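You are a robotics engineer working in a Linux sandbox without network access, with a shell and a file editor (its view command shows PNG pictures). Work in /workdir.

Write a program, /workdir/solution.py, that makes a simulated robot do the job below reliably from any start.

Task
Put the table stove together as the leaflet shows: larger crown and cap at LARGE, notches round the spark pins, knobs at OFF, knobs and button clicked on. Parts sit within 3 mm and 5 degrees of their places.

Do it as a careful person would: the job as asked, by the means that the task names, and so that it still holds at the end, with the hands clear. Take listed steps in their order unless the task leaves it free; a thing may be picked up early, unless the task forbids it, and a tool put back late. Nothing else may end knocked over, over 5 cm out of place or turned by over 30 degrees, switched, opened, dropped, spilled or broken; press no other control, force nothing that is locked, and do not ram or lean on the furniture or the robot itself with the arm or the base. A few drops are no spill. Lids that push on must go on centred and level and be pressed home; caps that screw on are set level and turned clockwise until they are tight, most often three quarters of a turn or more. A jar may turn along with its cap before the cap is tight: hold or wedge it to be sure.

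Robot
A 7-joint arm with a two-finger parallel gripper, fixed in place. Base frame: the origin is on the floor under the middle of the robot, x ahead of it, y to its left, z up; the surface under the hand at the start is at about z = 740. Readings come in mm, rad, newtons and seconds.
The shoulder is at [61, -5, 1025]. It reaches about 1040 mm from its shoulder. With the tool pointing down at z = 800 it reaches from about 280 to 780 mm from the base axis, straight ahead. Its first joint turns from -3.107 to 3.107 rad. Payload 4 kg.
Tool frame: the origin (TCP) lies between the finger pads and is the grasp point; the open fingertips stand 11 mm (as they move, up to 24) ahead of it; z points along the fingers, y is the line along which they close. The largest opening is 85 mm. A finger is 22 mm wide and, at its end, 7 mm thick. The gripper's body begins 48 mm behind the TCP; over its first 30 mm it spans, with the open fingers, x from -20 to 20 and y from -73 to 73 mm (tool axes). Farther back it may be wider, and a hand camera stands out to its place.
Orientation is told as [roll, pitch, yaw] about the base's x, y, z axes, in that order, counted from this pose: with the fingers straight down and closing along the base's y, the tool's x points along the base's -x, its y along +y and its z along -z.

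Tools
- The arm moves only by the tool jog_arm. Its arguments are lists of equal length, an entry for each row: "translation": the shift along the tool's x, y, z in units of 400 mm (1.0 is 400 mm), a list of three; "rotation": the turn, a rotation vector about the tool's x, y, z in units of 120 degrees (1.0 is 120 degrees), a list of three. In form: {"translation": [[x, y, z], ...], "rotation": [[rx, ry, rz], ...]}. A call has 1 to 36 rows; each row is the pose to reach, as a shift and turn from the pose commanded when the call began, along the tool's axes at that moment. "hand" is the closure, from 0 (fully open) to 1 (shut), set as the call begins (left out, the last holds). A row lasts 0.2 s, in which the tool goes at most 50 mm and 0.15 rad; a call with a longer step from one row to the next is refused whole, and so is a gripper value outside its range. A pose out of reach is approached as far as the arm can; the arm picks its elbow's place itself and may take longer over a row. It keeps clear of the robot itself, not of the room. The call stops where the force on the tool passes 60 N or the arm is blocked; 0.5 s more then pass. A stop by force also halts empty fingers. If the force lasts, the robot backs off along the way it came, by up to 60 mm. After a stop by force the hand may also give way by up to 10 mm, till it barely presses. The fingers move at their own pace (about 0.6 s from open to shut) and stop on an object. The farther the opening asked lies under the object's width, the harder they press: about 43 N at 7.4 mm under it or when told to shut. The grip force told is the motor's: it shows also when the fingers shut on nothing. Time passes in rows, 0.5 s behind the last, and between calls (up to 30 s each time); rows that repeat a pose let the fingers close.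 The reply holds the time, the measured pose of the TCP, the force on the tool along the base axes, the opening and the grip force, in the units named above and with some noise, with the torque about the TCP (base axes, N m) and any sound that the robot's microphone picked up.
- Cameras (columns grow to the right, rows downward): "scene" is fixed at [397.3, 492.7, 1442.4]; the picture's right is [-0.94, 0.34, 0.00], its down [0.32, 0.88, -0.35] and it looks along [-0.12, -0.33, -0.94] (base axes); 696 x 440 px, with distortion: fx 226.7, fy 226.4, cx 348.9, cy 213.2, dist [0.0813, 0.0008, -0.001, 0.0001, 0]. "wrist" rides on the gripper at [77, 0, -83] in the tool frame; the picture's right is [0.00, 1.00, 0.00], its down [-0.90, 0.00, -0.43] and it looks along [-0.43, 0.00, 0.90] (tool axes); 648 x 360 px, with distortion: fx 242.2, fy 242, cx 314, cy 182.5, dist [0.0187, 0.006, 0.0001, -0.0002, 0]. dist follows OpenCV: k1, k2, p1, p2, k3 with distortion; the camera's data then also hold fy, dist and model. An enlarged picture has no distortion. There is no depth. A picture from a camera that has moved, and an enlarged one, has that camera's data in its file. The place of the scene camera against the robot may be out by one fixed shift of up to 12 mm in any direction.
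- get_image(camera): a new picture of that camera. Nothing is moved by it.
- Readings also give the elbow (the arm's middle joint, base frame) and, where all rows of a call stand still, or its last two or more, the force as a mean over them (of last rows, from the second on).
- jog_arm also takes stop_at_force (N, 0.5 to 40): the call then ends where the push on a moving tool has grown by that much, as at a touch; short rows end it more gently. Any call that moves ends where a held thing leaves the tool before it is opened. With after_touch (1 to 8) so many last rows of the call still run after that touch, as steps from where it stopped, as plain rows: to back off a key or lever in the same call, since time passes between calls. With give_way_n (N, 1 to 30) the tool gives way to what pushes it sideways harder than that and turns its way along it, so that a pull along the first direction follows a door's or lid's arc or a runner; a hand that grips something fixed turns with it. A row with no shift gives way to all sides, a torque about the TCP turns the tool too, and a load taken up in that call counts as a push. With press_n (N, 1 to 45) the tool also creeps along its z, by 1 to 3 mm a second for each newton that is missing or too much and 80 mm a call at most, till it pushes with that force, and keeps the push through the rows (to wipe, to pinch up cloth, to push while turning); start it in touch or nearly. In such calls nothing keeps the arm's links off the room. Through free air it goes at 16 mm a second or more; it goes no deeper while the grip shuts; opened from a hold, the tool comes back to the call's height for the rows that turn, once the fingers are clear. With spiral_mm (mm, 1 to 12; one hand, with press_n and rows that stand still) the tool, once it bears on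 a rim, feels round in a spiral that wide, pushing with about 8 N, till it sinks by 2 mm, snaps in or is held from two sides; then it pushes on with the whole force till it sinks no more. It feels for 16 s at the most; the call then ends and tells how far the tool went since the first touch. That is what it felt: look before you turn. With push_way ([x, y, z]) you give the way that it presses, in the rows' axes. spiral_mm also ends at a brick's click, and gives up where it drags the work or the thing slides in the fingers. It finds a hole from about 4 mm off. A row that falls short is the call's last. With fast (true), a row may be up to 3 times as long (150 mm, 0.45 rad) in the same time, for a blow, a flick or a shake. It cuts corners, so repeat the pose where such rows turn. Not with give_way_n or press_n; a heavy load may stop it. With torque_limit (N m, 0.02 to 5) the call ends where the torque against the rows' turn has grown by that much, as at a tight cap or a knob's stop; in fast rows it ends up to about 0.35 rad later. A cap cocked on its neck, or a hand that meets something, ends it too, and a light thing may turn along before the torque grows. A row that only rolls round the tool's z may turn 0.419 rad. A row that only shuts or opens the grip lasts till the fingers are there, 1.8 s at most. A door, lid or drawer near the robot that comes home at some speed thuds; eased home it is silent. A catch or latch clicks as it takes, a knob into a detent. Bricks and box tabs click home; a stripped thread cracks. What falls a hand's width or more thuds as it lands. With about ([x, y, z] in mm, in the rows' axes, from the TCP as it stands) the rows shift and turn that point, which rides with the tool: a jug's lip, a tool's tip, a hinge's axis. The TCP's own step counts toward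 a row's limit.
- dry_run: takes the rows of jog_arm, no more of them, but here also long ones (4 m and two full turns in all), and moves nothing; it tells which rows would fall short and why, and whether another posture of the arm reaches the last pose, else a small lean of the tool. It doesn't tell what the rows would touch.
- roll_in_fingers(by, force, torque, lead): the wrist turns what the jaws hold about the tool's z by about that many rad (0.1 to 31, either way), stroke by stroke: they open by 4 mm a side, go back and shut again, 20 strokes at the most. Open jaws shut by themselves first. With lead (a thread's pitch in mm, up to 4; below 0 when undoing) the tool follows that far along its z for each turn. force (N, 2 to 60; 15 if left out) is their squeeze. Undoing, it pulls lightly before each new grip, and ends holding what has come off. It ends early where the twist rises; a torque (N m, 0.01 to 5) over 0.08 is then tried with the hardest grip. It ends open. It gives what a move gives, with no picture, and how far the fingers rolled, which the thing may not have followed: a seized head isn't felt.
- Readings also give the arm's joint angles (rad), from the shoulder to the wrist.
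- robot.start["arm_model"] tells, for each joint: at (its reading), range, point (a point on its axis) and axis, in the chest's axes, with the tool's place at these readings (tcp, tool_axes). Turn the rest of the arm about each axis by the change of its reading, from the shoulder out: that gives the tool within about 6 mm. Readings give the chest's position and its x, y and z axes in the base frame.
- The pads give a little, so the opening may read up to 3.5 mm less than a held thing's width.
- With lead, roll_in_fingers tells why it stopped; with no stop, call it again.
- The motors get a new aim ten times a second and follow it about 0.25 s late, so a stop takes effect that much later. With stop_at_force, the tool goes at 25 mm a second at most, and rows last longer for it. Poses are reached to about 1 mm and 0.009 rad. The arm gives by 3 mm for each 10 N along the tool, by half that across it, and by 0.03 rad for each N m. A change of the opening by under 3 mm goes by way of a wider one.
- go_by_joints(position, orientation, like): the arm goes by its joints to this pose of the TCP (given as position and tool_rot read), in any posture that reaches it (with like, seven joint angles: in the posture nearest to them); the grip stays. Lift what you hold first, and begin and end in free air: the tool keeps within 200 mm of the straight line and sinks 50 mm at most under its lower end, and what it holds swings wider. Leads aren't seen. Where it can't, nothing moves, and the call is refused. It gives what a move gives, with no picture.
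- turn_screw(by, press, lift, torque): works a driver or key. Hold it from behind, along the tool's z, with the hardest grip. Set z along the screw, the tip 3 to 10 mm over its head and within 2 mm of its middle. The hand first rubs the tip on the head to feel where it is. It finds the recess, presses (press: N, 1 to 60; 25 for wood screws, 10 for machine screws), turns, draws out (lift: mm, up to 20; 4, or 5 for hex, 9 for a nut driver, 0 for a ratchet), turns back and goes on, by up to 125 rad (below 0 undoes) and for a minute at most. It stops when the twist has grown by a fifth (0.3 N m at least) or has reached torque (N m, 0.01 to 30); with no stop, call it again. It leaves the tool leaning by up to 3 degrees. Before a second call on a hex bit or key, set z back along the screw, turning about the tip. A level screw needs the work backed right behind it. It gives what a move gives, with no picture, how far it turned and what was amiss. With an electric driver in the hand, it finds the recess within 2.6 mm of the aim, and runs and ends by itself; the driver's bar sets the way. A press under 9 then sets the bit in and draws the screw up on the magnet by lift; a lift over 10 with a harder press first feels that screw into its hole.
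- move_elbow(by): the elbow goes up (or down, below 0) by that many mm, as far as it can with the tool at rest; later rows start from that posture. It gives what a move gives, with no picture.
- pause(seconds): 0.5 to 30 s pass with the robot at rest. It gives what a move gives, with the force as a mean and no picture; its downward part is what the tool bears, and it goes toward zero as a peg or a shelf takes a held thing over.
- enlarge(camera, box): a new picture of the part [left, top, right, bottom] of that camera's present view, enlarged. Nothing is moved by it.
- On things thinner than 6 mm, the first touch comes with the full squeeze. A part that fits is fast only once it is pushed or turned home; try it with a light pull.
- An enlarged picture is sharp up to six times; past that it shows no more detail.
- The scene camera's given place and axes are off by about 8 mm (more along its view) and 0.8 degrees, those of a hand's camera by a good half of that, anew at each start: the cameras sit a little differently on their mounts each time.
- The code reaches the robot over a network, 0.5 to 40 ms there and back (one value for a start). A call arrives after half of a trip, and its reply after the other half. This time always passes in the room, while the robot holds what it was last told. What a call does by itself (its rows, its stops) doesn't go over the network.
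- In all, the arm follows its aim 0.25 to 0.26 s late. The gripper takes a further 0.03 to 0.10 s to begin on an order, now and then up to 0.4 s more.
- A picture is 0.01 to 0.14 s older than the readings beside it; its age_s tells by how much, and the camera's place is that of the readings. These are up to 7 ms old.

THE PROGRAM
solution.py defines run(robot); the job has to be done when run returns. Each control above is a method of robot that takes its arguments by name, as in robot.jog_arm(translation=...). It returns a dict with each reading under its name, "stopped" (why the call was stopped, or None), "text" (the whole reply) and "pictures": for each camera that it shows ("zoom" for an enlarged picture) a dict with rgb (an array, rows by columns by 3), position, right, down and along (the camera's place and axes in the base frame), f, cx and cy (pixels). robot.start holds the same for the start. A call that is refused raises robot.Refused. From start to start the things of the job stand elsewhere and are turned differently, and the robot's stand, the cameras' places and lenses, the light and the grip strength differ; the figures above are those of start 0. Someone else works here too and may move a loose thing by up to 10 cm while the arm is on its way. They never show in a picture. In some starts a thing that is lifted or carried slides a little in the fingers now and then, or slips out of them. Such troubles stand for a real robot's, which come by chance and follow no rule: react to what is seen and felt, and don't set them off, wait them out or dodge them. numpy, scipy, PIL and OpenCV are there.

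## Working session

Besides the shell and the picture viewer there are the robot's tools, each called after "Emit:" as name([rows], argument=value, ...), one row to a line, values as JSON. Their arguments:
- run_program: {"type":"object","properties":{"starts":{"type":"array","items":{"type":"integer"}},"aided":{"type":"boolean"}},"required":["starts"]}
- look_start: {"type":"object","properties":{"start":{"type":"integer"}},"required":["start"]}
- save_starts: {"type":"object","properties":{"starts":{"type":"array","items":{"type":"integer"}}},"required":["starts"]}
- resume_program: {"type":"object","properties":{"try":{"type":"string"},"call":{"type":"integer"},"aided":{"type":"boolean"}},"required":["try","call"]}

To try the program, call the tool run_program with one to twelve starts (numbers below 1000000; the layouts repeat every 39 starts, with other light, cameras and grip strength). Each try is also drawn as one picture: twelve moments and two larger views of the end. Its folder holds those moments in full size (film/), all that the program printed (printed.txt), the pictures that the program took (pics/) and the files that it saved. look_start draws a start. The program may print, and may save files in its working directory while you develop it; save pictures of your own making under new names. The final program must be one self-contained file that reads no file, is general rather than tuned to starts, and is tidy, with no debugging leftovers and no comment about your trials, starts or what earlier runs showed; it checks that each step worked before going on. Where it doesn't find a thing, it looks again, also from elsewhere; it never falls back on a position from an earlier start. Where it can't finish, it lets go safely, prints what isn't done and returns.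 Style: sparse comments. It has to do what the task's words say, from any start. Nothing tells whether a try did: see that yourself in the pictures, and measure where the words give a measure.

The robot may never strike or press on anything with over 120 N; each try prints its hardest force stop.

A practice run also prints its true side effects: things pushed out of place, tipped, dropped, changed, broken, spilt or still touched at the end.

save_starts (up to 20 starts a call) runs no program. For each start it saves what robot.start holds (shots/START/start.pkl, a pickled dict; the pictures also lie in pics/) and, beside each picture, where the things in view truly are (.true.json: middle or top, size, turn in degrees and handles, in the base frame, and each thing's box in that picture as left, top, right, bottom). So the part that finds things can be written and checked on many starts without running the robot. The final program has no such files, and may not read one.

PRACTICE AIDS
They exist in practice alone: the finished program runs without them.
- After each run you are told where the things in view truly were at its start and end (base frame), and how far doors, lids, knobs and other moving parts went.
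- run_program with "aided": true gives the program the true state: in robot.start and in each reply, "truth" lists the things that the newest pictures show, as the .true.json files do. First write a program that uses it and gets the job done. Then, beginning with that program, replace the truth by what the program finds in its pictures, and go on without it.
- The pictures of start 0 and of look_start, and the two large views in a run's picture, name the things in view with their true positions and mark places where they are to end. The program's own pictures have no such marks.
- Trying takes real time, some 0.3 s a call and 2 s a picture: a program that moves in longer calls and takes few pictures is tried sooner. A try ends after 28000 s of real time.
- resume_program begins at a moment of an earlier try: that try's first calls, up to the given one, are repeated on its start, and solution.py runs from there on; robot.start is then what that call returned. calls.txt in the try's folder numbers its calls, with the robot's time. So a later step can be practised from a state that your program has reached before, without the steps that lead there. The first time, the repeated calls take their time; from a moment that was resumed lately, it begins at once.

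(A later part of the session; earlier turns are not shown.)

```bash
cd /workdir; cat src/d_parts.py src/e_world.py
```

```text
# ---------------------------------------------------------------- the parts

def lathe(*profile, count=72):
    return np.concatenate([circle(radius, z, count) for radius, z in profile])


def quarters(points):
    return [carry(turn(z=k * math.pi / 2), points) for k in range(4)]


def polar(radii, degrees, z):
    return np.array([[r * math.cos(a), r * math.sin(a), z] for r in radii for a in np.radians(degrees)])


def joined(lines):
    return tuple(np.concatenate([line[k] for line in lines]) for k in (0, 1)) + (lines[0][2],)


def turned_line(line, angle):
    return carry(turn(z=angle), line[0]), carry(turn(z=angle), line[1]), line[2]


class Part:
    """A part at a pose: one that was seen there, or the seat where one belongs."""

    def __init__(self, kind, pose, score=0.0, views=()):
        self.kind, self.pose, self.score, self.views = kind, pose, score, list(views)

    @property
    def place(self):
        return self.pose[:3, 3]

    @property
    def middle(self):
        return carry(self.pose, [0, 0, self.kind.height / 2])

    def apart(self, pose):
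        return length((self.pose - pose)[:2, 3])

    @property
    def toppled(self):
        return self.shape is not self.kind.shape

    @property
    def shape(self):
        return self.kind.shape_at(self.pose)

    def corners(self):
        return carry(self.pose, self.shape.corners)

    def top(self):
        return shift(*self.middle[:2], self.corners()[:, 2].max())

    def blocks(self):
        return [Block(self.top(), self.kind.radius, 0)] if self.toppled else self.kind.blocks(self.pose)


class Hold:
    """A way to grip a part: the tool in the part's frame, with a point of the part between the pads.

    On the pads, that point is in the middle of their ends, or so far aside and behind them.
    Where the fingers cannot follow the part into its seat, they let go of it that short of it.
    """

    def __init__(self, width, point, facing=0.0, tilt=0.0, roll=0.0, cost=0.0, short=0.0, on_pad=(0.0, 0.0)):
        self.width, self.cost, self.short = width, cost + 12 * abs(tilt), short
        self.axes = shift(*point) @ turn(z=facing)
        self.tool = self.axes @ DOWN @ turn(y=tilt) @ turn(x=roll) @ shift(-on_pad[0], 0, on_pad[1] - fingertip(width))
        self.release = self


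def holds_across(width, low, facings, tilts, lowest=1.5, cost=0.0):
    """Holds through a part's axis, with the tips that low and their corners no lower than lowest."""
    return [Hold(width, (0, 0, max(low, lowest + 11 * abs(math.sin(tilt)))), facing, tilt, cost=cost)
            for facing in facings for tilt in tilts]


def righting_holds(width, waist, shape):
    """Holds from the side or from below, each with a slant of the hand at which the part is let go.

    The part then leans by the difference, and tips onto its underside if that is small enough.
    """
    holds = []
    for tilt, slant in itertools.product(np.arange(-3.0, 3.2, 0.14), (1.15, 0.9, 0.6, -0.6)):
        leaning = abs(tilt - slant)
        if tilt * slant > 0 and abs(tilt) > 0.4:
            height = -carry(turn(y=tilt - slant), shape.corners - [0, 0, waist])[:, 2].min()
            for on_pad, cost in (((0, 7), 0), ((0, 3), 4), ((7, 3), 8), ((-7, 3), 8), ((8, 1), 14), ((-8, 1), 14)):
                cost += 120 * max(0, leaning - 0.4)
                holds.append(Hold(width, (0, 0, waist), 0, tilt, cost=cost, on_pad=on_pad))
                holds[-1].release = Hold(width, (0, 0, height), 0, slant, on_pad=on_pad)
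    return holds


ALL_ROUND = np.radians(np.arange(0, 360, 10))
TOPPLED = 0.95          # a part that leans more is set upright before it is fitted
LEANS = [turn(*axis) for angle, count in ((0, 1), (0.33, 6), (0.72, 10), (1.2, 16), (1.57, 18), (1.95, 16),
                                          (2.35, 12), (2.75, 6), (math.pi, 1)) for axis in circle(angle, 0, count)]
TILTS = (0.0, 0.15, -0.15, 0.3, -0.3, 0.45, -0.45, 0.6, -0.6, 0.75)


class Kind:
    """A kind of part. Its outlines find it from afar, its shape measures it from near."""
    period = 0.0            # the turn after which it looks the same; 0 if round
    contrast = 1.6          # how much lighter than its dark points its light points are at least
    plain = 0.45            # the least score of a fit in its seat
    grain = 1.5
    clicks = False
    covered = False         # whether another part goes on top of it
    felt = False            # whether its height in the seat has to be felt, as a picture does not tell it
    perch = 0.0             # how high over the tray it is kept
    sway = 0.01             # how far it may roll between the fingers
    swing = 0.08            # how far it may swing between them, where its looks can tell
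    toppled = None          # its shape on its side or upside down
    spins = (0.0,)          # the turns about its axis that change that shape

    def shape_at(self, pose):
        return self.toppled if self.toppled and lean(pose) > TOPPLED else self.shape

    def faces(self):
        """What shows best of it in its seat."""
        return [self.shape]

    def turns(self):
        return np.arange(0, 6.28, self.period) if self.period else ALL_ROUND

    def blocks(self, pose):
        return [Block(pose, self.radius, self.height)]

    def tone(self, view, pose):
        return view.brightness(carry(pose, self.light)) / view.brightness(carry(pose, self.dark))

    def turned_as_seen(self, view, pose):
        return pose

    def matches(self, view, middle, half, count, outlines, angles):
        """Poses near the middle, at its height, where the view shows something like one of the outlines."""
        plan = Plan(view, middle, half, self.grain, self.shape.colour)
        field = plan.gradient()

        def match(points, across, sign):
            directions = across[:, 0] + 1j * across[:, 1]
            if sign:
                return plan.match(field, points, directions * sign)
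            return plan.match(field ** 2 / (np.abs(field) + 1e-6), points, directions ** 2)

        return [pose for line in outlines
                for pose in plan.poses([match(*turned_line(line, angle)) for angle in angles], angles, 0.25, count)]

    def guesses(self, view, middle, half, count):
        level = self.outlines[0][0][0, 2]
        angles = np.arange(0, self.period, 0.06) if 0 < self.period < math.pi else [0.0]
        poses = self.matches(view, middle + [0, 0, level], half, count, self.outlines, angles)
        return [raised(pose, -level) for pose in poses]

    def hints(self, view, middle, half):
        """The places at the middle's height in a wide view that are worth a closer look."""
        fits = [self.recognise([view], guess) for guess in self.guesses(view, middle + [0, 0, self.perch], half, 5)]
        return [Part(self, fit.pose, fit.score) for fit in fits if fit.score > 0.55 and fit.sight > 0.7]

    def stray_hints(self, view, middle, half):
        """The same for a part that may lean or stand on edge, or lie on the stove or on other parts."""
        fits = [Fit(self.rough, guess, [view], [4, 4, 6, 0.15, 0.15, 0.06])
                for level in (0, 15, 30, 52, 64, 76) for guess in self.guesses(view, middle + [0, 0, level], half, 3)]
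        centre = shift(z=self.height / 2)
        for angle, level in itertools.product((1.57, 2.0, 2.4), (0, 52)) if self.toppled else ():
            lying = turn(y=angle) @ np.linalg.inv(centre)
            body = carry(lying, self.toppled.solids[0])
            points, outward, _ = outline(body, 2 * body[:, :2], 100)
            profile = points, np.c_[outward, 0 * outward[:, 0]], self.toppled.sign
            poses = self.matches(view, middle + [0, 0, level + self.radius], half, 4, [profile], ALL_ROUND)
            fits += [Fit(self.toppled, pose @ lying, [view], [3, 3, 3, 0.15, 0.15, 0.15], 3, axes=centre)
                     for pose in poses]
        return [Part(self, fit.pose, fit.score) for fit in fits if fit.score > 0.3 and fit.sight > 0.6]

    def refine(self, views, guess):
        """The fit of the shape close to the guess, with its score 0 if it looks wrong."""
        if lean(guess) < TOPPLED:
            guess = self.turned_as_seen(views[0], guess)
        shape = self.shape_at(guess)
        fit = Fit(shape, guess, views, [1, 1, 2, 0.05, 0.05, 0.05], 1.5)
        if fit.sight < 0.5 or shape is self.shape and not self.tone(views[0], fit.pose) >= self.contrast:
            fit.score = 0.0
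        return fit

    def recognise(self, views, guess):
        fit = Fit(self.rough, guess, views, [4, 4, 1.5, 0.03, 0.03, 0.06])
        return self.refine(views, fit.pose) if fit.score > 0.3 else fit

    def recognise_stray(self, views, guess):
        """Tries the guess as it is, then the likeliest of the ways in which the part may lean or lie."""
        middle = shift(*carry(guess, [0, 0, self.height / 2]))
        fits = [self.refine(views, guess)]
        leaning = [tilt for tilt in LEANS if lean(tilt) < TOPPLED]
        lying = [tilt @ turn(z=spin) for tilt in LEANS[len(leaning):] for spin in self.spins if self.toppled]
        for shape, tilts in ((self.rough, leaning), (self.toppled, lying)):
            poses = [middle @ turn(z=heading(guess)) @ tilt @ shift(z=-self.height / 2) for tilt in tilts]
            for _, pose in sorted((shape.aligned(views, pose) for pose in poses), key=lambda entry: -entry[0])[:17]:
                for search in np.clip(self.radius / np.array([7, 14, 28]), 2, 6):
                    plumb = np.linalg.inv(pose) @ shift(*carry(pose, [0, 0, self.height / 2]))
                    pose = Fit(shape, pose, views, [search, search, 8, 0.15, 0.15, 0.15], search, axes=plumb).pose
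                fits.append(self.refine(views, pose))
        return self.refine(views, plainest(fits, 0.03).pose)


class Pan(Kind):
    name, radius, height, sway, plain, covered = 'drip pan', 57.0, 14.0, 0.1, 0.35, True
    shape = rough = Shape([lathe((54.6, 0.4), (56.8, 13.5))], colour=BLACK, bore=(28.7, 3.0))
    outlines = [ring_line(56.9, 13, 1, 96)]
    dark, light = lathe((37, 2), (46, 2), count=12), lathe((8, 0), (18, 0), count=8)
    holds = [Hold(5, (0, 52.9 * side, 6 + 6 * abs(tilt)), 0, tilt, -0.19 * side)
             for side in (1, -1) for tilt in TILTS[:7]]

    def blocks(self, pose):
        return [Block(pose, 57, 13.7, wall=6), Block(pose, 54, 3)]


class Crown(Kind):
    period, height, contrast, covered = 2 * math.pi, 20.0, 1.15, True
    SLOTS = np.arange(30, 331, 15)

    def __init__(self, size, radius):
        self.name, self.radius = f'{size} crown', radius
        slot = [straight_line((radius - 3.3, 0.75 * s, 20), (radius - 0.5, 0.75 * s, 20), (0, s, 0), 3)
                for s in (1, -1)] + [straight_line((radius - 4, -0.3, 20), (radius - 4, 0.3, 20), (-1, 0, 0), 1)]
        recess = ring_line(17, 20, 1, 24)
        self.outlines = [joined([ring_line(radius, 20, sign, 64), (recess[0], -recess[1])]) for sign in (-1, 0)]
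        self.rough = Shape(lines=[ring_line(radius, 20, 0, 64), ring_line(16, 20, 0, 32)])
        self.shape = Shape(lines=[joined([turned_line(line, a) for a in np.radians(self.SLOTS) for line in slot]),
                                  ring_line(radius, 20, 0, 72, gap=0.3), ring_line(16.5, 20, 0, 36)])
        neck = lathe((radius - 15.5, 0), (radius - 14.3, 1.2), (radius - 14.3, 8))
        self.toppled = Shape([lathe((radius, 8), (radius, 20)), neck], self.rough.lines, sign=0,
                             under=[ring_line(radius, 8, 0, 48, gap=0.3), ring_line(radius - 15.5, 0, 0, 96)])
        self.righting = righting_holds(2 * radius - 1.5, 14, self.toppled)
        self.dark, self.light = polar([radius - 2], self.SLOTS, 20), polar([radius - 2], self.SLOTS + 7.5, 20)
        facings = [facing for facing in ALL_ROUND if abs(math.cos(facing)) > 0.6]
        self.holds = (holds_across(2 * radius - 1.5, 9.5, facings, TILTS, 3)
                      + holds_across(2 * radius - 1.5, 13.5, facings, TILTS[:3], 12, cost=6))

    def hints(self, view, middle, half):
        fits = [Fit(self.rough, guess, [view], [4, 4, 1.5, 0.03, 0.03, 0], 4)
                for guess in self.guesses(view, middle, half, 3)]
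        return [Part(self, fit.pose, 0.8 * fit.score) for fit in fits if fit.score > 0.6 and fit.sight > 0.7]

    def turned_as_seen(self, view, pose):
        pixels = view.project(carry(pose, polar(self.radius - np.arange(1.2, 3.3), np.arange(360), 20)))
        ring = np.log(view.pick(view.grey, pixels).reshape(-1, 360).mean(0) + 10)
        slot = np.minimum(np.roll(ring, 6), np.roll(ring, -6)) - ring
        slot = np.clip(slot, 0, np.percentile(slot, 85))
        votes = sum(np.roll(slot, -angle) for angle in self.SLOTS)
        return pose @ turn(z=math.radians(np.argmax(votes + np.roll(votes, 1) + np.roll(votes, -1))))


class Cap(Kind):
    height, plain, felt = 11.2, 0.25, True
    SPIGOT = Shape(lines=[ring_line(14, 0, 0)])

    def __init__(self, size, radius):
        self.name, self.radius = f'{size} cap', radius
        self.shape = self.rough = Shape([lathe((radius, 4.5), (radius, 10.2), (radius - 1, 11.2))], colour=BLACK)
        self.toppled = Shape(self.shape.solids + [lathe((14, 0), (14, 4.5))], colour=BLACK, under=self.SPIGOT.lines)
        self.righting = righting_holds(2 * radius - 0.6, 7.5, self.toppled)
        self.outlines = [ring_line(radius, 9, sign, 64) for sign in (1, 0)]
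        self.dark, self.light = lathe((8, 11), (20, 11), count=12), circle(radius + 9, 8, 24)
        self.holds = holds_across(2 * radius - 0.6, 4.5, [0], TILTS[:7], 2.5)

    def faces(self):
        return [Shape(lines=[ring_line(self.radius - 1, self.height, 0, 72)]), self.shape]

    def turned_as_seen(self, view, pose):
        """Upside down, its outline is the same, but the spigot shows."""
        flipped = pose @ shift(z=15.7) @ turn(x=math.pi)
        spigot = Fit(self.SPIGOT, flipped, [view], [0.5, 0.5, 0, 0, 0, 0], 2)
        return flipped if spigot.score > 0.25 else pose

    def tone(self, view, pose):
        """Over a black drip pan, it is compared with the plate around that."""
        plate = view.brightness(carry(pose, circle(70, -15, 24)))
        return np.fmax(super().tone(view, pose), plate / view.brightness(carry(pose, self.dark)))


class Support(Kind):
    name, radius, height, period, grain, sway = 'pan support', 120.0, 46.1, math.pi / 2, 2.5, 0.03
    shape = rough = Shape(quarters(box((77.3, 84.7), (-84, 84), (14.6, 23.1)))
                          + quarters(box((37.5, 84.5), (-2.7, 2.7), (38.8, 46.1)))
                          + quarters(box((77.3, 84.5), (-2.7, 2.7), (23.1, 38.8)))
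                          + quarters(lathe((4.7, 0), (4.7, 15), count=12) + [81, 81, 0]), colour=BLACK)
    outlines = [joined([turned_line(straight_line((81 + 5 * s, -75, 19), (81 + 5 * s, 75, 19), (s, 0, 0), 30), a)
                        for s in (1, -1) for a in np.arange(4) * math.pi / 2])]
    dark = np.concatenate(quarters(box((81,), (-60, -30, 30, 60), (19,))))
< truncated lines 293-357 >

    def turned_as_seen(self, view, pose):
        """Upside down, its outline is the same, but the socket shows."""
        def redness(radius):
            pixels = view.project(carry(pose, circle(radius, self.height, 16)))
            return np.median(view.pick(view.rgb, pixels)[:, 0]) + 10.0

        flipped = pose @ shift(z=self.height) @ turn(x=math.pi)
        return flipped if redness(1.8) < 0.7 * redness(6.3) else pose

    def tone(self, view, pose):
        colours = view.pick(view.rgb, view.project(carry(pose, lathe((4, 13.6), (8.2, 12), count=12)))) + 10.0
        return np.percentile(colours[:, 0] / colours[:, 1:].max(1), 70)


PAN, SUPPORT, BEZEL, KNOB, BUTTON = Pan(), Support(), Bezel(), Knob(), Button()
CROWNS = {'large': Crown('large', 29.0), 'small': Crown('small', 25.0)}
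CAPS = {'large': Cap('large', 30.0), 'small': Cap('small', 26.0)}
KINDS = [PAN, *CROWNS.values(), *CAPS.values(), SUPPORT, BEZEL, KNOB, BUTTON]


# ---------------------------------------------------------------- the table and what stands on it

TRAY_FLOOR, TRAY_RIM = 3.7, 11.0
TABLE_END = 640.0       # farther to the side of the stove, there may be a wall
TABLE_EDGE = 200.0      # the table surely goes this far in front of a tray's middle
TRAY_EDGE = joined([straight_line((150 * s, -150, 9), (150 * s, 150, 9), (s, 0, 0), 12) for s in (1, -1)]
                   + [straight_line((-125, 175 * s, 9), (125, 175 * s, 9), (0, s, 0), 12) for s in (1, -1)])
LEAFLET_EDGE = joined([straight_line((210 * s, -96, 0), (210 * s, y, z), (s, 0, 0), 10)
                       for s in (1, -1) for y, z in ((38, 265), (50, 0))]
                      + [straight_line((-210, -96, 0), (210, -96, 0), (0, -1, 0), 16)])


def find_sheet(views, frame, edge, around, within):
    """The pose of a pale tray or leaflet, by its edge against the wood. Searches x, y and turn."""
    points, outward, _ = edge
    colours = [cv2.GaussianBlur(np.log(view.rgb + np.float32(12)), (0, 0), 0.8) for view in views]
    best, within = np.array(around, float), np.array(within, float)
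    for pace, band in ((7.0, 8.0), (2.0, 3.5), (0.7, 2.0)):
        paces = np.array([pace, pace, pace / 250])
        ticks = [b + np.arange(-w, w + 1e-6, p) for b, w, p in zip(best, within, paces)]
        places = box(ticks[0], ticks[1], [0])
        scores = np.zeros((len(ticks[2]), len(places)))
        for row, angle in zip(scores, ticks[2]):
            sides = carry(turn(z=angle), np.stack([points + band * outward, points - band * outward]))
            for view, colour in zip(views, colours):
                pixels = view.project(carry(frame, sides[:, None] + places[:, None]))
                brown = view.pick(colour[..., 0] - colour[..., 2], pixels)
                row += (np.clip(brown[0] - brown[1], -0.4, 0.4) * view.sees(pixels).all(0)).sum(1)
        k, i = np.unravel_index(scores.argmax(), scores.shape)
        best, within = np.r_[places[i, :2], ticks[2][k]], 1.5 * paces
    return frame @ shift(*best[:2]) @ turn(z=best[2]) if scores.max() > 4 else None


def seats_on(stove, side):
    """The seats in the leaflet's order; side is that of the large burner."""
    pairs = (('large', side), ('small', -side))

    def at(x, y, z, facing=0.0):
        return stove @ shift(x, y, z) @ turn(z=facing)

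    seats = [Part(PAN, at(x * BURNER_X, BURNER_Y, 0)) for _, x in pairs]
    seats += [Part(CROWNS[size], at(x * BURNER_X, BURNER_Y, 8.3, -math.pi / 2)) for size, x in pairs]
    seats += [Part(CAPS[size], at(x * BURNER_X, BURNER_Y, 24)) for size, x in pairs]
    seats += [Part(SUPPORT, at(x * BURNER_X, BURNER_Y, 0)) for _, x in pairs]
    seats += [Part(BEZEL, at(x * BURNER_X, CONTROL_Y, 0)) for _, x in pairs]
    seats += [Part(KNOB, at(x * BURNER_X, CONTROL_Y, 5, math.pi / 2)) for _, x in pairs]
    return seats + [Part(BUTTON, at(0, CONTROL_Y, 3))]


def turned(poses, turns=ALL_ROUND):
    return [pose @ turn(z=angle) for pose in poses for angle in turns]


def touches(part):
    """Poses of the shut fingers on the middle of the part's top."""
    top = part.top()
    return [top @ Hold(0, (0, 0, 0), facing, tilt, on_pad=(-11 * np.sign(tilt), 0)).tool
            for facing in ALL_ROUND for tilt in TILTS]


class Move:
    """A part's way to one of the goals.

    Planning fills in the hold, the opening around it, and the tool where the part lies and where it goes.
    """

    def __init__(self, part, goals):
        self.part, self.goals = part, goals
        self.cost, self.hold, self.opening, self.source, self.target = math.inf, None, None, None, None


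class World:
    """What is known to stand where, and how the hand gets on among it."""

    def __init__(self, stove, side):
        self.stove, self.table = stove, raised(stove, -STOVE_HEIGHT)
        self.seats = seats_on(stove, side)
        self.trays, self.leaflet = [], None
        self.loose, self.leads, self.filled = [], [], []
        self.perches, self.snags = [], []       # where bezels were kept; tool poses that the arm failed to get to

    def free_seats(self, kind=None):
        return [seat for seat in self.seats if kind in (None, seat.kind) and seat not in self.filled]

    def known(self, kind):
        return [part for part in self.loose if part.kind is kind]

    def misses(self, kind):
        return len(self.known(kind)) < len(self.free_seats(kind))

    def crown_under(self, seat):
        """The seated crown that a cap in this seat hides, if it is a cap's seat."""
        crowns = [other for other in self.filled if isinstance(other.kind, Crown) and other.apart(seat.pose) < 1]
        return crowns[0] if crowns and isinstance(seat.kind, Cap) else None

    def seat_of(self, part):
        """The free seat in which the part lies true, if any."""
        for seat in self.free_seats(part.kind):
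            miss = difference(seat.pose, part.pose)
            askew = part.kind.period and abs(wrap(miss[5], part.kind.period)) > 0.05
            if length(miss[:2]) < 2 and abs(miss[2]) < 2.2 and lean(part.pose) < 0.06 and not askew:
                return seat
        return None

    def on_table(self, place):
        x, y, _ = np.abs(local(self.stove, place) + [0, 10, 0])
        return x > 220 or y > 130

    def floor(self, place):
        """The height of the stove's plate, the tray or the table under the place."""
        if not self.on_table(place):
            return self.stove[2, 3]
        on_tray = any(np.all(np.abs(local(tray, place)[:2]) < (150, 175)) for tray in self.trays)
        return self.table[2, 3] + TRAY_FLOOR * on_tray

    def astray(self, part):
        """Whether the part leans, or lies on the stove or on another thing."""
        height = part.place[2] - self.floor(part.place) - part.kind.perch
        return not self.on_table(part.place) or height > 5 or lean(part.pose) > 0.12

    def allows(self, part, without):
        """Whether the part can lie so: not deep in the table and, if toppled, not in the middle of something."""
        return (part.corners()[:, 2].min() > self.table[2, 3] - 10
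                and not (part.toppled and any(block.gap(part.middle) < 0 for block in self.blocks(without))))

    def update(self, seen):
        """Takes in the parts of one view. A new one stands for an unseen one of its kind nearby."""
        for part in seen:
            if part not in self.loose:
                same = [old for old in self.known(part.kind) if old not in seen]
                stale = min(same, key=lambda old: old.apart(part.pose), default=None)
                if stale and stale.apart(part.pose) < 130:
                    self.loose.remove(stale)
                self.loose.append(part)
                if part.kind.perch and abs(part.place[2] - self.table[2, 3] - TRAY_FLOOR - part.kind.perch) < 3:
                    self.perches.append(shift(*part.place) @ turn(z=heading(self.stove)))

    def unseat(self, seat):
        """Takes the part in the seat for a loose one."""
        self.filled = [other for other in self.filled if other is not seat]
        self.loose.append(Part(seat.kind, seat.pose))

    def forget(self, part):
        self.loose = [other for other in self.loose if other is not part]
        self.leads = [lead for lead in self.leads if lead.kind is not part.kind or lead.apart(part.pose) > 10]

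    def blocks(self, without=None):
        stove = self.stove
        blocks = [Block(self.table, 2000, 0, 0), Block(stove @ shift(0, -10), (221, 131), 0, 2),
                  Block(stove @ shift(145, 120), (8, 22), -10), Block(shift(*SHOULDER), 70, 100)]
        blocks += [Block(stove @ shift(side * (TABLE_END + 500)), (500, 2000), 2000, 0) for side in (1, -1)]
        blocks += [Block(stove @ shift(x, CONTROL_Y), 4, 16.5) for x in (-BURNER_X, 0, BURNER_X)]
        for x in (-BURNER_X, BURNER_X):
            burner = stove @ shift(x, BURNER_Y)
            blocks += [Block(burner, 28, 4), Block(burner, 19, 16), Block(burner @ shift(0, -24), 2.5, 26)]
        for tray in self.trays:
            blocks += [Block(tray, (151, 176), TRAY_RIM, 16, 7), Block(tray, (150, 175), TRAY_FLOOR, 16)]
        blocks += [Block(perch, (12, 20), 0, 0) for perch in self.perches]
        # Till the leaflet has been seen, the hand keeps out of the whole room behind the stove.
        slope, half = (self.table @ shift(0, 260), 330) if self.leaflet is None else (self.leaflet, 216)
        blocks += [Block(slope @ shift(0, y / 2), (half, 102 - y / 2), min(2 * y + 34, 270), 0)
                   for y in range(0, 134, 17)]
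        return blocks + [block for part in self.loose + self.filled if part is not without for block in part.blocks()]

    def gaps(self, tools, points, without=None):
        """For each pose, the gaps between its points and each obstacle nearby."""
        tools = np.asarray(tools)
        points = points @ tools[:, :3, :3].transpose(0, 2, 1) + tools[:, None, :3, 3]
        middle = tools[:, :3, 3].mean(0)
        reach = np.linalg.norm(points[..., :2] - middle[:2], axis=2).max() + 30
        return np.array([block.gap(points).min(1) for block in self.blocks(without)
                         if block.gap(middle * [1, 1, 0]) < reach]).T

    def costs(self, tools, width, opening, without):
        """How awkward each of the tool poses is: infinitely, if it is out of reach or meets something."""
        costs = np.full(len(tools), math.inf)
        good = [k for k, tool in enumerate(tools)
                if tool[2, 2] < -0.35 and reachable(tool) and reachable(raised(tool, 50))]
        if good:
            gaps = self.gaps([tools[k] for k in good], hand_points(width, opening), without)
            costs[good] = np.where(gaps < 0.5, math.inf, np.maximum(0, 10 - gaps) ** 2 / 4).sum(1)
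        for k in np.flatnonzero(costs < math.inf):
            tool = tools[k]
            costs[k] += abs(posture(tool)[6]) + 12 * (1 + tool[2, 2]) + 40 * max(0, 0.35 - wrist_bend(tool))
            costs[k] += sum(30 + 30 * (tool[:3, 2] @ snag[:3, 2] > 0.98) for snag in self.snags
                            if length((tool - snag)[:2, 3]) < 20 and abs(tool[:3, 1] @ snag[:3, 1]) > 0.8)
        return costs

    def best_tool(self, poses, hold, opening, without=None):
        """The cost and the pose of the tool that best holds a part at one of the poses."""
        tools = [pose @ hold.tool for pose in poses]
        costs = self.costs(tools, hold.width, opening, without)
        return (costs.min(), tools[costs.argmin()]) if tools else (math.inf, None)

    def plan(self, part, goals):
        """The best move of the part to one of the goals, or None."""
        move, kind = Move(part, goals), part.kind
        sides = turned([part.pose], ALL_ROUND if part.toppled else kind.turns())
        for hold in sorted(kind.righting if part.toppled else kind.holds, key=lambda hold: hold.cost):
            for spare, extra in ((12, 0), (7, 6)):
                cost, opening = hold.cost + extra, hold.width + spare
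                if cost < move.cost:
                    here, source = self.best_tool(sides, hold, opening, part)
                    if cost + here < move.cost:
                        ends = [raised(goal, 0 if self.on_table(goal[:3, 3]) else hold.short) for goal in goals]
                        there, target = self.best_tool(ends, hold.release, opening, part)
                        if cost + here + there < move.cost:
                            move.cost, move.hold, move.opening = cost + here + there, hold, opening
                            move.source, move.target = source, target
        return move if move.hold else None

    def plan_touch(self, part):
        tools = touches(part)
        costs = self.costs([raised(tool, 5) for tool in tools], 0, 0, None)
        if costs.min() == math.inf:
            raise Trouble(f'the fingers cannot get at the {part.kind.name}')
        return tools[costs.argmin()]

    def plan_drag(self, part):
        """A pose of the shut fingers on the part, and a shift after which it can be gripped; or None."""
        spots = self.free_spots(part)
        rim = circle(part.kind.radius + 2, part.corners()[:, 2].min() + 4, 72) + part.middle * [1, 1, 0]
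        tools = touches(part)
        costs = self.costs(tools, 0, 0, part)
        for distance in (20, 35, 60, 100):
            options = []
            for way in (shift(*point) for point in circle(distance, 0, 12)):
                moved = Part(part.kind, way @ part.pose)
                path = [shift(*way[:3, 3] * t) for t in np.arange(10, distance + 1, 5) / distance]
                room = self.gaps(path, rim, part).min()
                if room > 0 and all(local(tray, moved.middle)[1] > -TABLE_EDGE for tray in self.trays):
                    both = costs + self.costs([way @ tool for tool in tools], 0, 0, part)
                    move = self.plan(moved, spots) if both.min() < math.inf else None
                    if move:
                        options.append((move.cost + both.min(), tools[both.argmin()], way))
            if options:
                return min(options, key=lambda option: option[0])[1:]
        return None

    def free_spots(self, part):
        """Level poses on the trays, well within reach, with the most room around them."""
        places = np.array([carry(tray, box(range(-120, 121, 15), range(-150, 151, 15), [TRAY_FLOOR]))
                           for tray in self.trays]).reshape(-1, 3)
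        radii = np.linalg.norm((places - SHOULDER)[:, :2], axis=1)
        room = np.min([block.gap(places - [0, 0, 1]) for block in self.blocks(part)
                       if block.pose[2, 3] + block.top > self.table[2, 3] + TRAY_FLOOR + 1], 0)
        spots = []
        for k in np.argsort(-room):
            if (330 < radii[k] < 640 and room[k] > 0.75 * part.kind.radius + 10
                    and all(length(places[k] - spot[:3, 3]) > 90 for spot in spots)):
                spots.append(shift(*places[k]))
        return turned(spots[:6 if part.toppled else 1])
```

```bash
cd /workdir; sed -n 286,376p src/d_parts.py
```

```text
    shape = rough = Shape(quarters(box((77.3, 84.7), (-84, 84), (14.6, 23.1)))
                          + quarters(box((37.5, 84.5), (-2.7, 2.7), (38.8, 46.1)))
                          + quarters(box((77.3, 84.5), (-2.7, 2.7), (23.1, 38.8)))
                          + quarters(lathe((4.7, 0), (4.7, 15), count=12) + [81, 81, 0]), colour=BLACK)
    outlines = [joined([turned_line(straight_line((81 + 5 * s, -75, 19), (81 + 5 * s, 75, 19), (s, 0, 0), 30), a)
                        for s in (1, -1) for a in np.arange(4) * math.pi / 2])]
    dark = np.concatenate(quarters(box((81,), (-60, -30, 30, 60), (19,))))
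    light = np.concatenate(quarters(box((64, 98), (-45, 45), (19,))))
    holds = [Hold(48, (0, 61 * side, 31.5), 0, tilt, cost=20 * abs(tilt), short=5 + 9 * abs(tilt))
             for side in (1, -1) for tilt in TILTS[:9]]

    def blocks(self, pose):
        return [Block(pose, 85.5, 23.1, 4, 8.5)] + [Block(pose @ turn(z=angle) @ shift(61), (23.5, 3), 46.1)
                                                    for angle in self.turns()]


class Bezel(Kind):
    name, radius, height, contrast, perch, covered = 'knob bezel', 20.3, 4.8, 0.0, 7.0, True
    outlines = [joined([ring_line(20.25, 4.8, 0, 72), ring_line(7.3, 4.8, 0, 32)])]
    shape = rough = Shape(lines=[ring_line(20.25, 4.8, 0, 96), ring_line(7.55, 4.8, 0, 36)])
    dark = light = circle(14, 4.8, 8)
    holds = ([Hold(40.5, (0, 0, -0.4), 0, tilt, short=1 + 11 * abs(tilt)) for tilt in TILTS[:3]]
             + holds_across(40.5, 0.4, [0], TILTS[:3], 0.4, cost=10))


class Knob(Kind):
    name, radius, height, period, clicks = 'knob', 16.5, 25.0, 2 * math.pi, True
    rough = Shape([lathe((16.5, 0), (16.5, 13.4), (15.5, 14.4))], colour=BLACK)
    FIN = np.r_[box((-15.1, 15.1), (-3, 3), (14, 23.2)), box((-14, 14), (-4.2, 4.2), (14, 23.5)),
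                box((-13.7, 13.7), (-3, 3), (25,))]
    POINTER = joined([straight_line((3.6, 1.35 * s, 25.2), (14, 1.35 * s, 25.2), (0, -s, 0), 20) for s in (1, -1)]
                     + [straight_line((x, -1, 25.2), (x, 1, 25.2), (s, 0, 0), 4) for x, s in ((2.95, 1), (14.6, -1))])
    shape = Shape(rough.solids + [FIN], [POINTER], BLACK)
    toppled = Shape(shape.solids, colour=BLACK, under=[ring_line(3.6, 0, 0, 24)])
    spins, righting = np.arange(4) * math.pi / 4, righting_holds(32.2, 7, toppled)
    outlines = [ring_line(16.5, 12, 1, 48)]
    dark, light = polar([10], range(60, 301, 30), 14), polar(range(5, 14, 2), [0], 25)
    holds = (holds_across(8.5, 15.5, [0, math.pi], TILTS[:5], 15.3)
             + holds_across(32.2, 5, ALL_ROUND, TILTS, 3, cost=15))

    def faces(self):
        return [Shape(lines=[self.POINTER])]

    def guesses(self, view, middle, half, count):
        """Also the poses that put the pointer on a white stroke with black beside and behind it."""
        plan = Plan(view, middle + [0, 0, self.height], half, self.grain)
        tones, angles = np.log(plan.grey + 15), np.arange(24) * math.pi / 12
        strokes = [box(range(5, 14, 2), (y,), (0,)) for y in (0, 4, -4)] + [box(range(-12, 0, 2), (-2, 2), (0,))]
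        scores = []
        for angle in angles:
            white, *black = (plan.match(tones, carry(turn(z=angle), stroke), np.ones(len(stroke)))
                             for stroke in strokes)
            scores.append((white - np.max(black, 0)) * plan.clear)
        marks = [raised(pose, -self.height) for pose in plan.poses(scores, angles, 0.35, count)]
        return super().guesses(view, middle, half, count) + marks

    def turned_as_seen(self, view, pose):
        def tones(degrees):
            points = polar(range(5, 14, 2), np.arange(0, 360, 2) + degrees, 25)
            return view.pick(view.grey, view.project(carry(pose, points))).reshape(-1, 180)
        mark = np.median(tones(0) - np.maximum(tones(25), tones(-25)), 0)
        return pose @ turn(z=math.radians(2 * np.argmax(sum(np.roll(mark, k) for k in range(-3, 4)))))


class Button(Kind):
    name, radius, height, contrast, clicks, swing = 'spark button', 9.0, 13.6, 1.9, True, 0.0
    shape = rough = Shape([lathe((9, 0), (9, 12.3), (7.7, 13.6))], colour=RED)
    toppled = Shape(shape.solids, colour=RED, under=[ring_line(3.2, 0, 0, 24)])
    righting = righting_holds(18, 6.5, toppled)
    outlines = [ring_line(9, 10, 1, 32)]
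    holds = holds_across(18, 3, [0], TILTS) + [Hold(18, (x, 0, 3 + 9 * abs(tilt)), 0, tilt, cost=5)
                                               for x in (-5, 5) for tilt in TILTS[:7]]

    def turned_as_seen(self, view, pose):
        """Upside down, its outline is the same, but the socket shows."""
        def redness(radius):
            pixels = view.project(carry(pose, circle(radius, self.height, 16)))
            return np.median(view.pick(view.rgb, pixels)[:, 0]) + 10.0

        flipped = pose @ shift(z=self.height) @ turn(x=math.pi)
        return flipped if redness(1.8) < 0.7 * redness(6.3) else pose

    def tone(self, view, pose):
        colours = view.pick(view.rgb, view.project(carry(pose, lathe((4, 13.6), (8.2, 12), count=12)))) + 10.0
        return np.percentile(colours[:, 0] / colours[:, 1:].max(1), 70)


PAN, SUPPORT, BEZEL, KNOB, BUTTON = Pan(), Support(), Bezel(), Knob(), Button()
CROWNS = {'large': Crown('large', 29.0), 'small': Crown('small', 25.0)}
CAPS = {'large': Cap('large', 30.0), 'small': Cap('small', 26.0)}
KINDS = [PAN, *CROWNS.values(), *CAPS.values(), SUPPORT, BEZEL, KNOB, BUTTON]
```

```bash
cd /workdir; cat src/f_job.py
```

```text
# ---------------------------------------------------------------- finding things

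TABLE_HEIGHT = 740.0
CRUISE = 66.0           # height over the stove's plate that clears everything on it
SURE, LIKELY = 0.58, 0.4    # scores of a fit in an enlarged picture


class Scout:
    """Moves about over the table and keeps the world up to date."""
    STOVE_VIEWS = ((0, 40, 0, 0.1), (-130, 20, 1.57, 0), (-100, 20, 1.57, 0.6), (-110, 50, 0, -0.3),
                   (110, 50, 0, 0.45), (100, 20, -1.57, 0.6), (130, 20, -1.57, 0))
    TABLE_VIEWS = ((420, 130), (400, -120), (0, -170), (-400, -120), (-420, 130))

    def __init__(self, arm):
        self.arm, self.eye = arm, Eye(arm)
        self.world = None

    def find_stove(self):
        """Finds the stove, calibrates the camera on it and returns the views."""
        for distance, bearing in itertools.product((380, 460), (0.45, 0.0, 0.9, -0.5)):
            middle = SHOULDER * [1, 1, 0] + carry(turn(z=bearing), [470, 0, TABLE_HEIGHT + STOVE_HEIGHT])
            self.arm.settle(next(self.eye.viewpoints(middle, distance)))
            stove = stove_from_rings(ring_places(self.eye.picture(), middle))[0]
            if stove is None:
                continue
            views, back = [], heading(stove) + math.pi / 2
            for x, y, facing, slant in self.STOVE_VIEWS:
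                tool = next(self.eye.viewpoints(carry(stove, [x, y, 0]), 280, back + facing, slant), None)
                if tool is not None:
                    self.arm.sweep([tool])
                    views.append(self.eye.picture())
            found = calibrate(views, stove)
            if found:
                self.eye.mount, stove = found
                self.world = World(stove, large_side(views, stove))
                return views
        raise Stuck('the stove was not found')

    def get_bearings(self):
        """Finds the stove, the trays, the leaflet and the parts that show at a glance."""
        stove_views, views = self.find_stove(), []
        world = self.world
        for aside in (0.0, 0.8):
            for x, y in self.TABLE_VIEWS:
                self.look_at(carry(world.table, [x, y, 0]), 350, aside=aside)
                views.append(self.eye.picture())
                self.scan(views[-1])
            trays = [find_sheet(views, world.table, TRAY_EDGE, (x, 0, 0), (63, 84, 0.112)) for x in (-400, 400)]
            world.trays = [tray for tray in trays if tray is not None]
            world.leaflet = find_sheet(stove_views + views, world.table, LEAFLET_EDGE, (0, 320, 0), (140, 98, 0.196))
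            if len(world.trays) == len(trays) and world.leaflet is not None:
                return

    def travel(self, goal, cargo=None):
        """Goes to the goal over everything; if need be, nearer to the stove's middle, away from leaflet and walls."""
        stove = self.world.stove
        points = hand_points(self.arm.opening, self.arm.opening)
        if cargo is not None:
            points = np.r_[points, cargo]

        def aloft(tool):
            return raised(tool, max(0, stove[2, 3] + CRUISE - carry(tool, points)[:, 2].min()))

        def drawn_in(tool, side, back):
            x, y, _ = local(stove, tool[:3, 3])
            return shift(*stove[:3, :2] @ [np.clip(x, -side, side) - x, min(y, back) - y]) @ tool

        def room(goals):
            rows = [row for row in self.arm.route(goals) if row[2, 3] > min(up[2, 3], down[2, 3]) - 1]
            return min(15, self.world.gaps(rows, points).min())

        up, down = aloft(self.arm.aim), aloft(goal)
        ways = [[up, down]]
        if room(ways[0]) < 15:
            ways += [[up, drawn_in(up, side, back), drawn_in(down, side, back), down]
                     for side in (math.inf, 250, 100) for back in (math.inf, 20)]
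        try:
            self.arm.sweep(max(ways, key=room) + [goal])
        except Trouble:
            if 'left the tool' not in str(self.arm.stopped):
                self.world.snags.append(goal)
            raise

    def untwist(self):
        """Brings the empty arm back into its usual posture, high over the stove."""
        arm = self.arm
        home = next(self.eye.viewpoints(carry(self.world.stove, [0, -40, 0]), 380))
        arm.line(within_reach(raised(arm.aim, max(0, home[2, 3] - arm.aim[2, 3]))))
        arm.follow(arm.route([home]))
        arm.settle(home)

    def look_at(self, target, distance, slant=0.0, aside=0.0):
        if self.arm.twisted():
            self.untwist()
        hand = hand_points(self.arm.opening, self.arm.opening)
        for extra, more in itertools.product((0, 60), (0, 0.6, -0.6, 1.2, -1.2)):
            for tool in self.eye.viewpoints(target, distance + extra, azimuth(target) + aside + more, slant):
                if self.world.gaps([tool], hand).min() > 25:
                    self.travel(tool)
                    return
        raise Trouble('there is no room to look')

    def examine(self, part):
        """What an enlarged picture shows of this kind at the part's place."""
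        views = [self.eye.picture(part.corners())]
        fit = part.kind.recognise(views, part.pose)
        return Part(part.kind, fit.pose, fit.score, views)

    def study(self, part):
        """The stray part that pictures from three sides show near this one, or None."""
        kind, views = part.kind, []
        for slant, aside in ((0, 0), (-0.45, 1.1), (-0.45, -1.1)):
            self.look_at(part.place, 200 + kind.radius, slant, aside)
            views.append(self.eye.picture(part.corners(), 25))
        fit = kind.recognise_stray(views, part.pose)
        found = Part(kind, fit.pose, fit.score, views)
        least = 0.55 if found.toppled else kind.plain + 0.15
        if isinstance(kind, Cap) and any(found.apart(seat.pose) < 10 for seat in self.world.free_seats(kind)):
            least -= 0.15       # it shows poorly over the black drip pan
        return found if fit.score > least and self.world.allows(found, part) else None

    def scan(self, view):
        """Takes in the parts that the view shows lying level on the table."""
        world = self.world
        middle = np.r_[view.eye[:2], world.table[2, 3] + 2.5]
        hints = [hint for kind in KINDS if world.free_seats(kind) for hint in kind.hints(view, middle, 300)
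                 if world.on_table(hint.place)]
        seen = []
        for hint in sorted(hints, key=lambda hint: -hint.score):
            known = [part for part in world.known(hint.kind) if part.apart(hint.pose) < 8]
            if known:
                seen += known
            elif not any(part.apart(hint.pose) < 0.6 * part.kind.radius for part in seen if part.kind is not SUPPORT):
                found = self.examine(hint)
                if found.score > SURE:
                    seen.append(found)
                elif found.score > LIKELY:
                    world.leads.append(found)
        world.update(seen)

    def find_stray(self, kind, view, place):
        """Takes in and returns a part of this kind near the place, however it lies."""
        world = self.world
        others = [part for part in world.loose + world.filled if part.kind is kind]
        known = others + [part for part in world.loose if part.kind is not SUPPORT]
        hints = [seat for seat in world.free_seats(kind) if length((seat.place - place)[:2]) < 150]
        middle = np.r_[place[:2], world.table[2, 3] + 3]
        for hint in sorted(kind.stray_hints(view, middle, 220), key=lambda hint: -hint.score):
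            height = hint.corners()[:, 2].min() - world.floor(hint.middle)
            if (-12 < height < (30 if world.on_table(hint.middle) else 50)
                    and not any(view.covers(part.middle, hint.middle, 0.4 * kind.radius) for part in known)
                    and all(length(other.middle - hint.middle) > 15 for other in hints)):
                hints.append(hint)
        fits = [kind.recognise_stray([self.eye.picture(hint.corners(), 25)], hint.pose) for hint in hints[:8]]
        leads = [Part(kind, fit.pose, fit.score) for fit in fits if fit.score > kind.plain]
        for lead in sorted(leads, key=lambda lead: 0.2 * lead.toppled - lead.score)[:4]:
            found = self.study(lead)
            if found and all(part.apart(found.pose) > 5 for part in others):
                world.loose.append(found)
                return found
        return None

    def search(self, kind, place, aside=0.0):
        """Takes in what lies around the place; if one of this kind is still missing, returns any stray one."""
        self.look_at(np.r_[place[:2], self.world.floor(place)], 310, aside=aside)
        view = self.eye.picture()
        self.scan(view)
        return self.find_stray(kind, view, place) if self.world.misses(kind) else None

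    def sight(self, part):
        """The part as a fresh, close look shows it, or None if it is no longer there."""
        world = self.world
        if world.astray(part):
            found = self.study(part)
        else:
            self.look_at(part.place, 200 + part.kind.radius)
            found = self.examine(part)
            if found.score < SURE:
                found = self.study(found) if found.score > LIKELY else None
        world.forget(part)
        if found:
            world.loose.append(found)
        return found

    def locate(self, seat):
        """A loose part for the seat, just seen. One that lies astray may be in the way, and comes first."""
        world, kind = self.world, seat.kind
        places = [seat.place] + [carry(world.table, [x, y, 0]) for x, y in self.TABLE_VIEWS + ((-110, 20), (110, 20))]
        searches = itertools.product((0.0, 0.8, -0.8), places)
        for _ in range(3 * len(places)):
            parts = world.known(kind) or [lead for lead in world.leads if lead.kind is kind]
            if parts:
                part = min(parts, key=lambda part: (not world.astray(part), part.apart(seat.pose)))
                found = self.sight(part) or self.search(kind, part.place)
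                world.forget(part)
            else:
                aside, place = next(searches)
                found = self.search(kind, place, aside)
            if found:
                return found
        raise Stuck(f'no {kind.name} was found')
```

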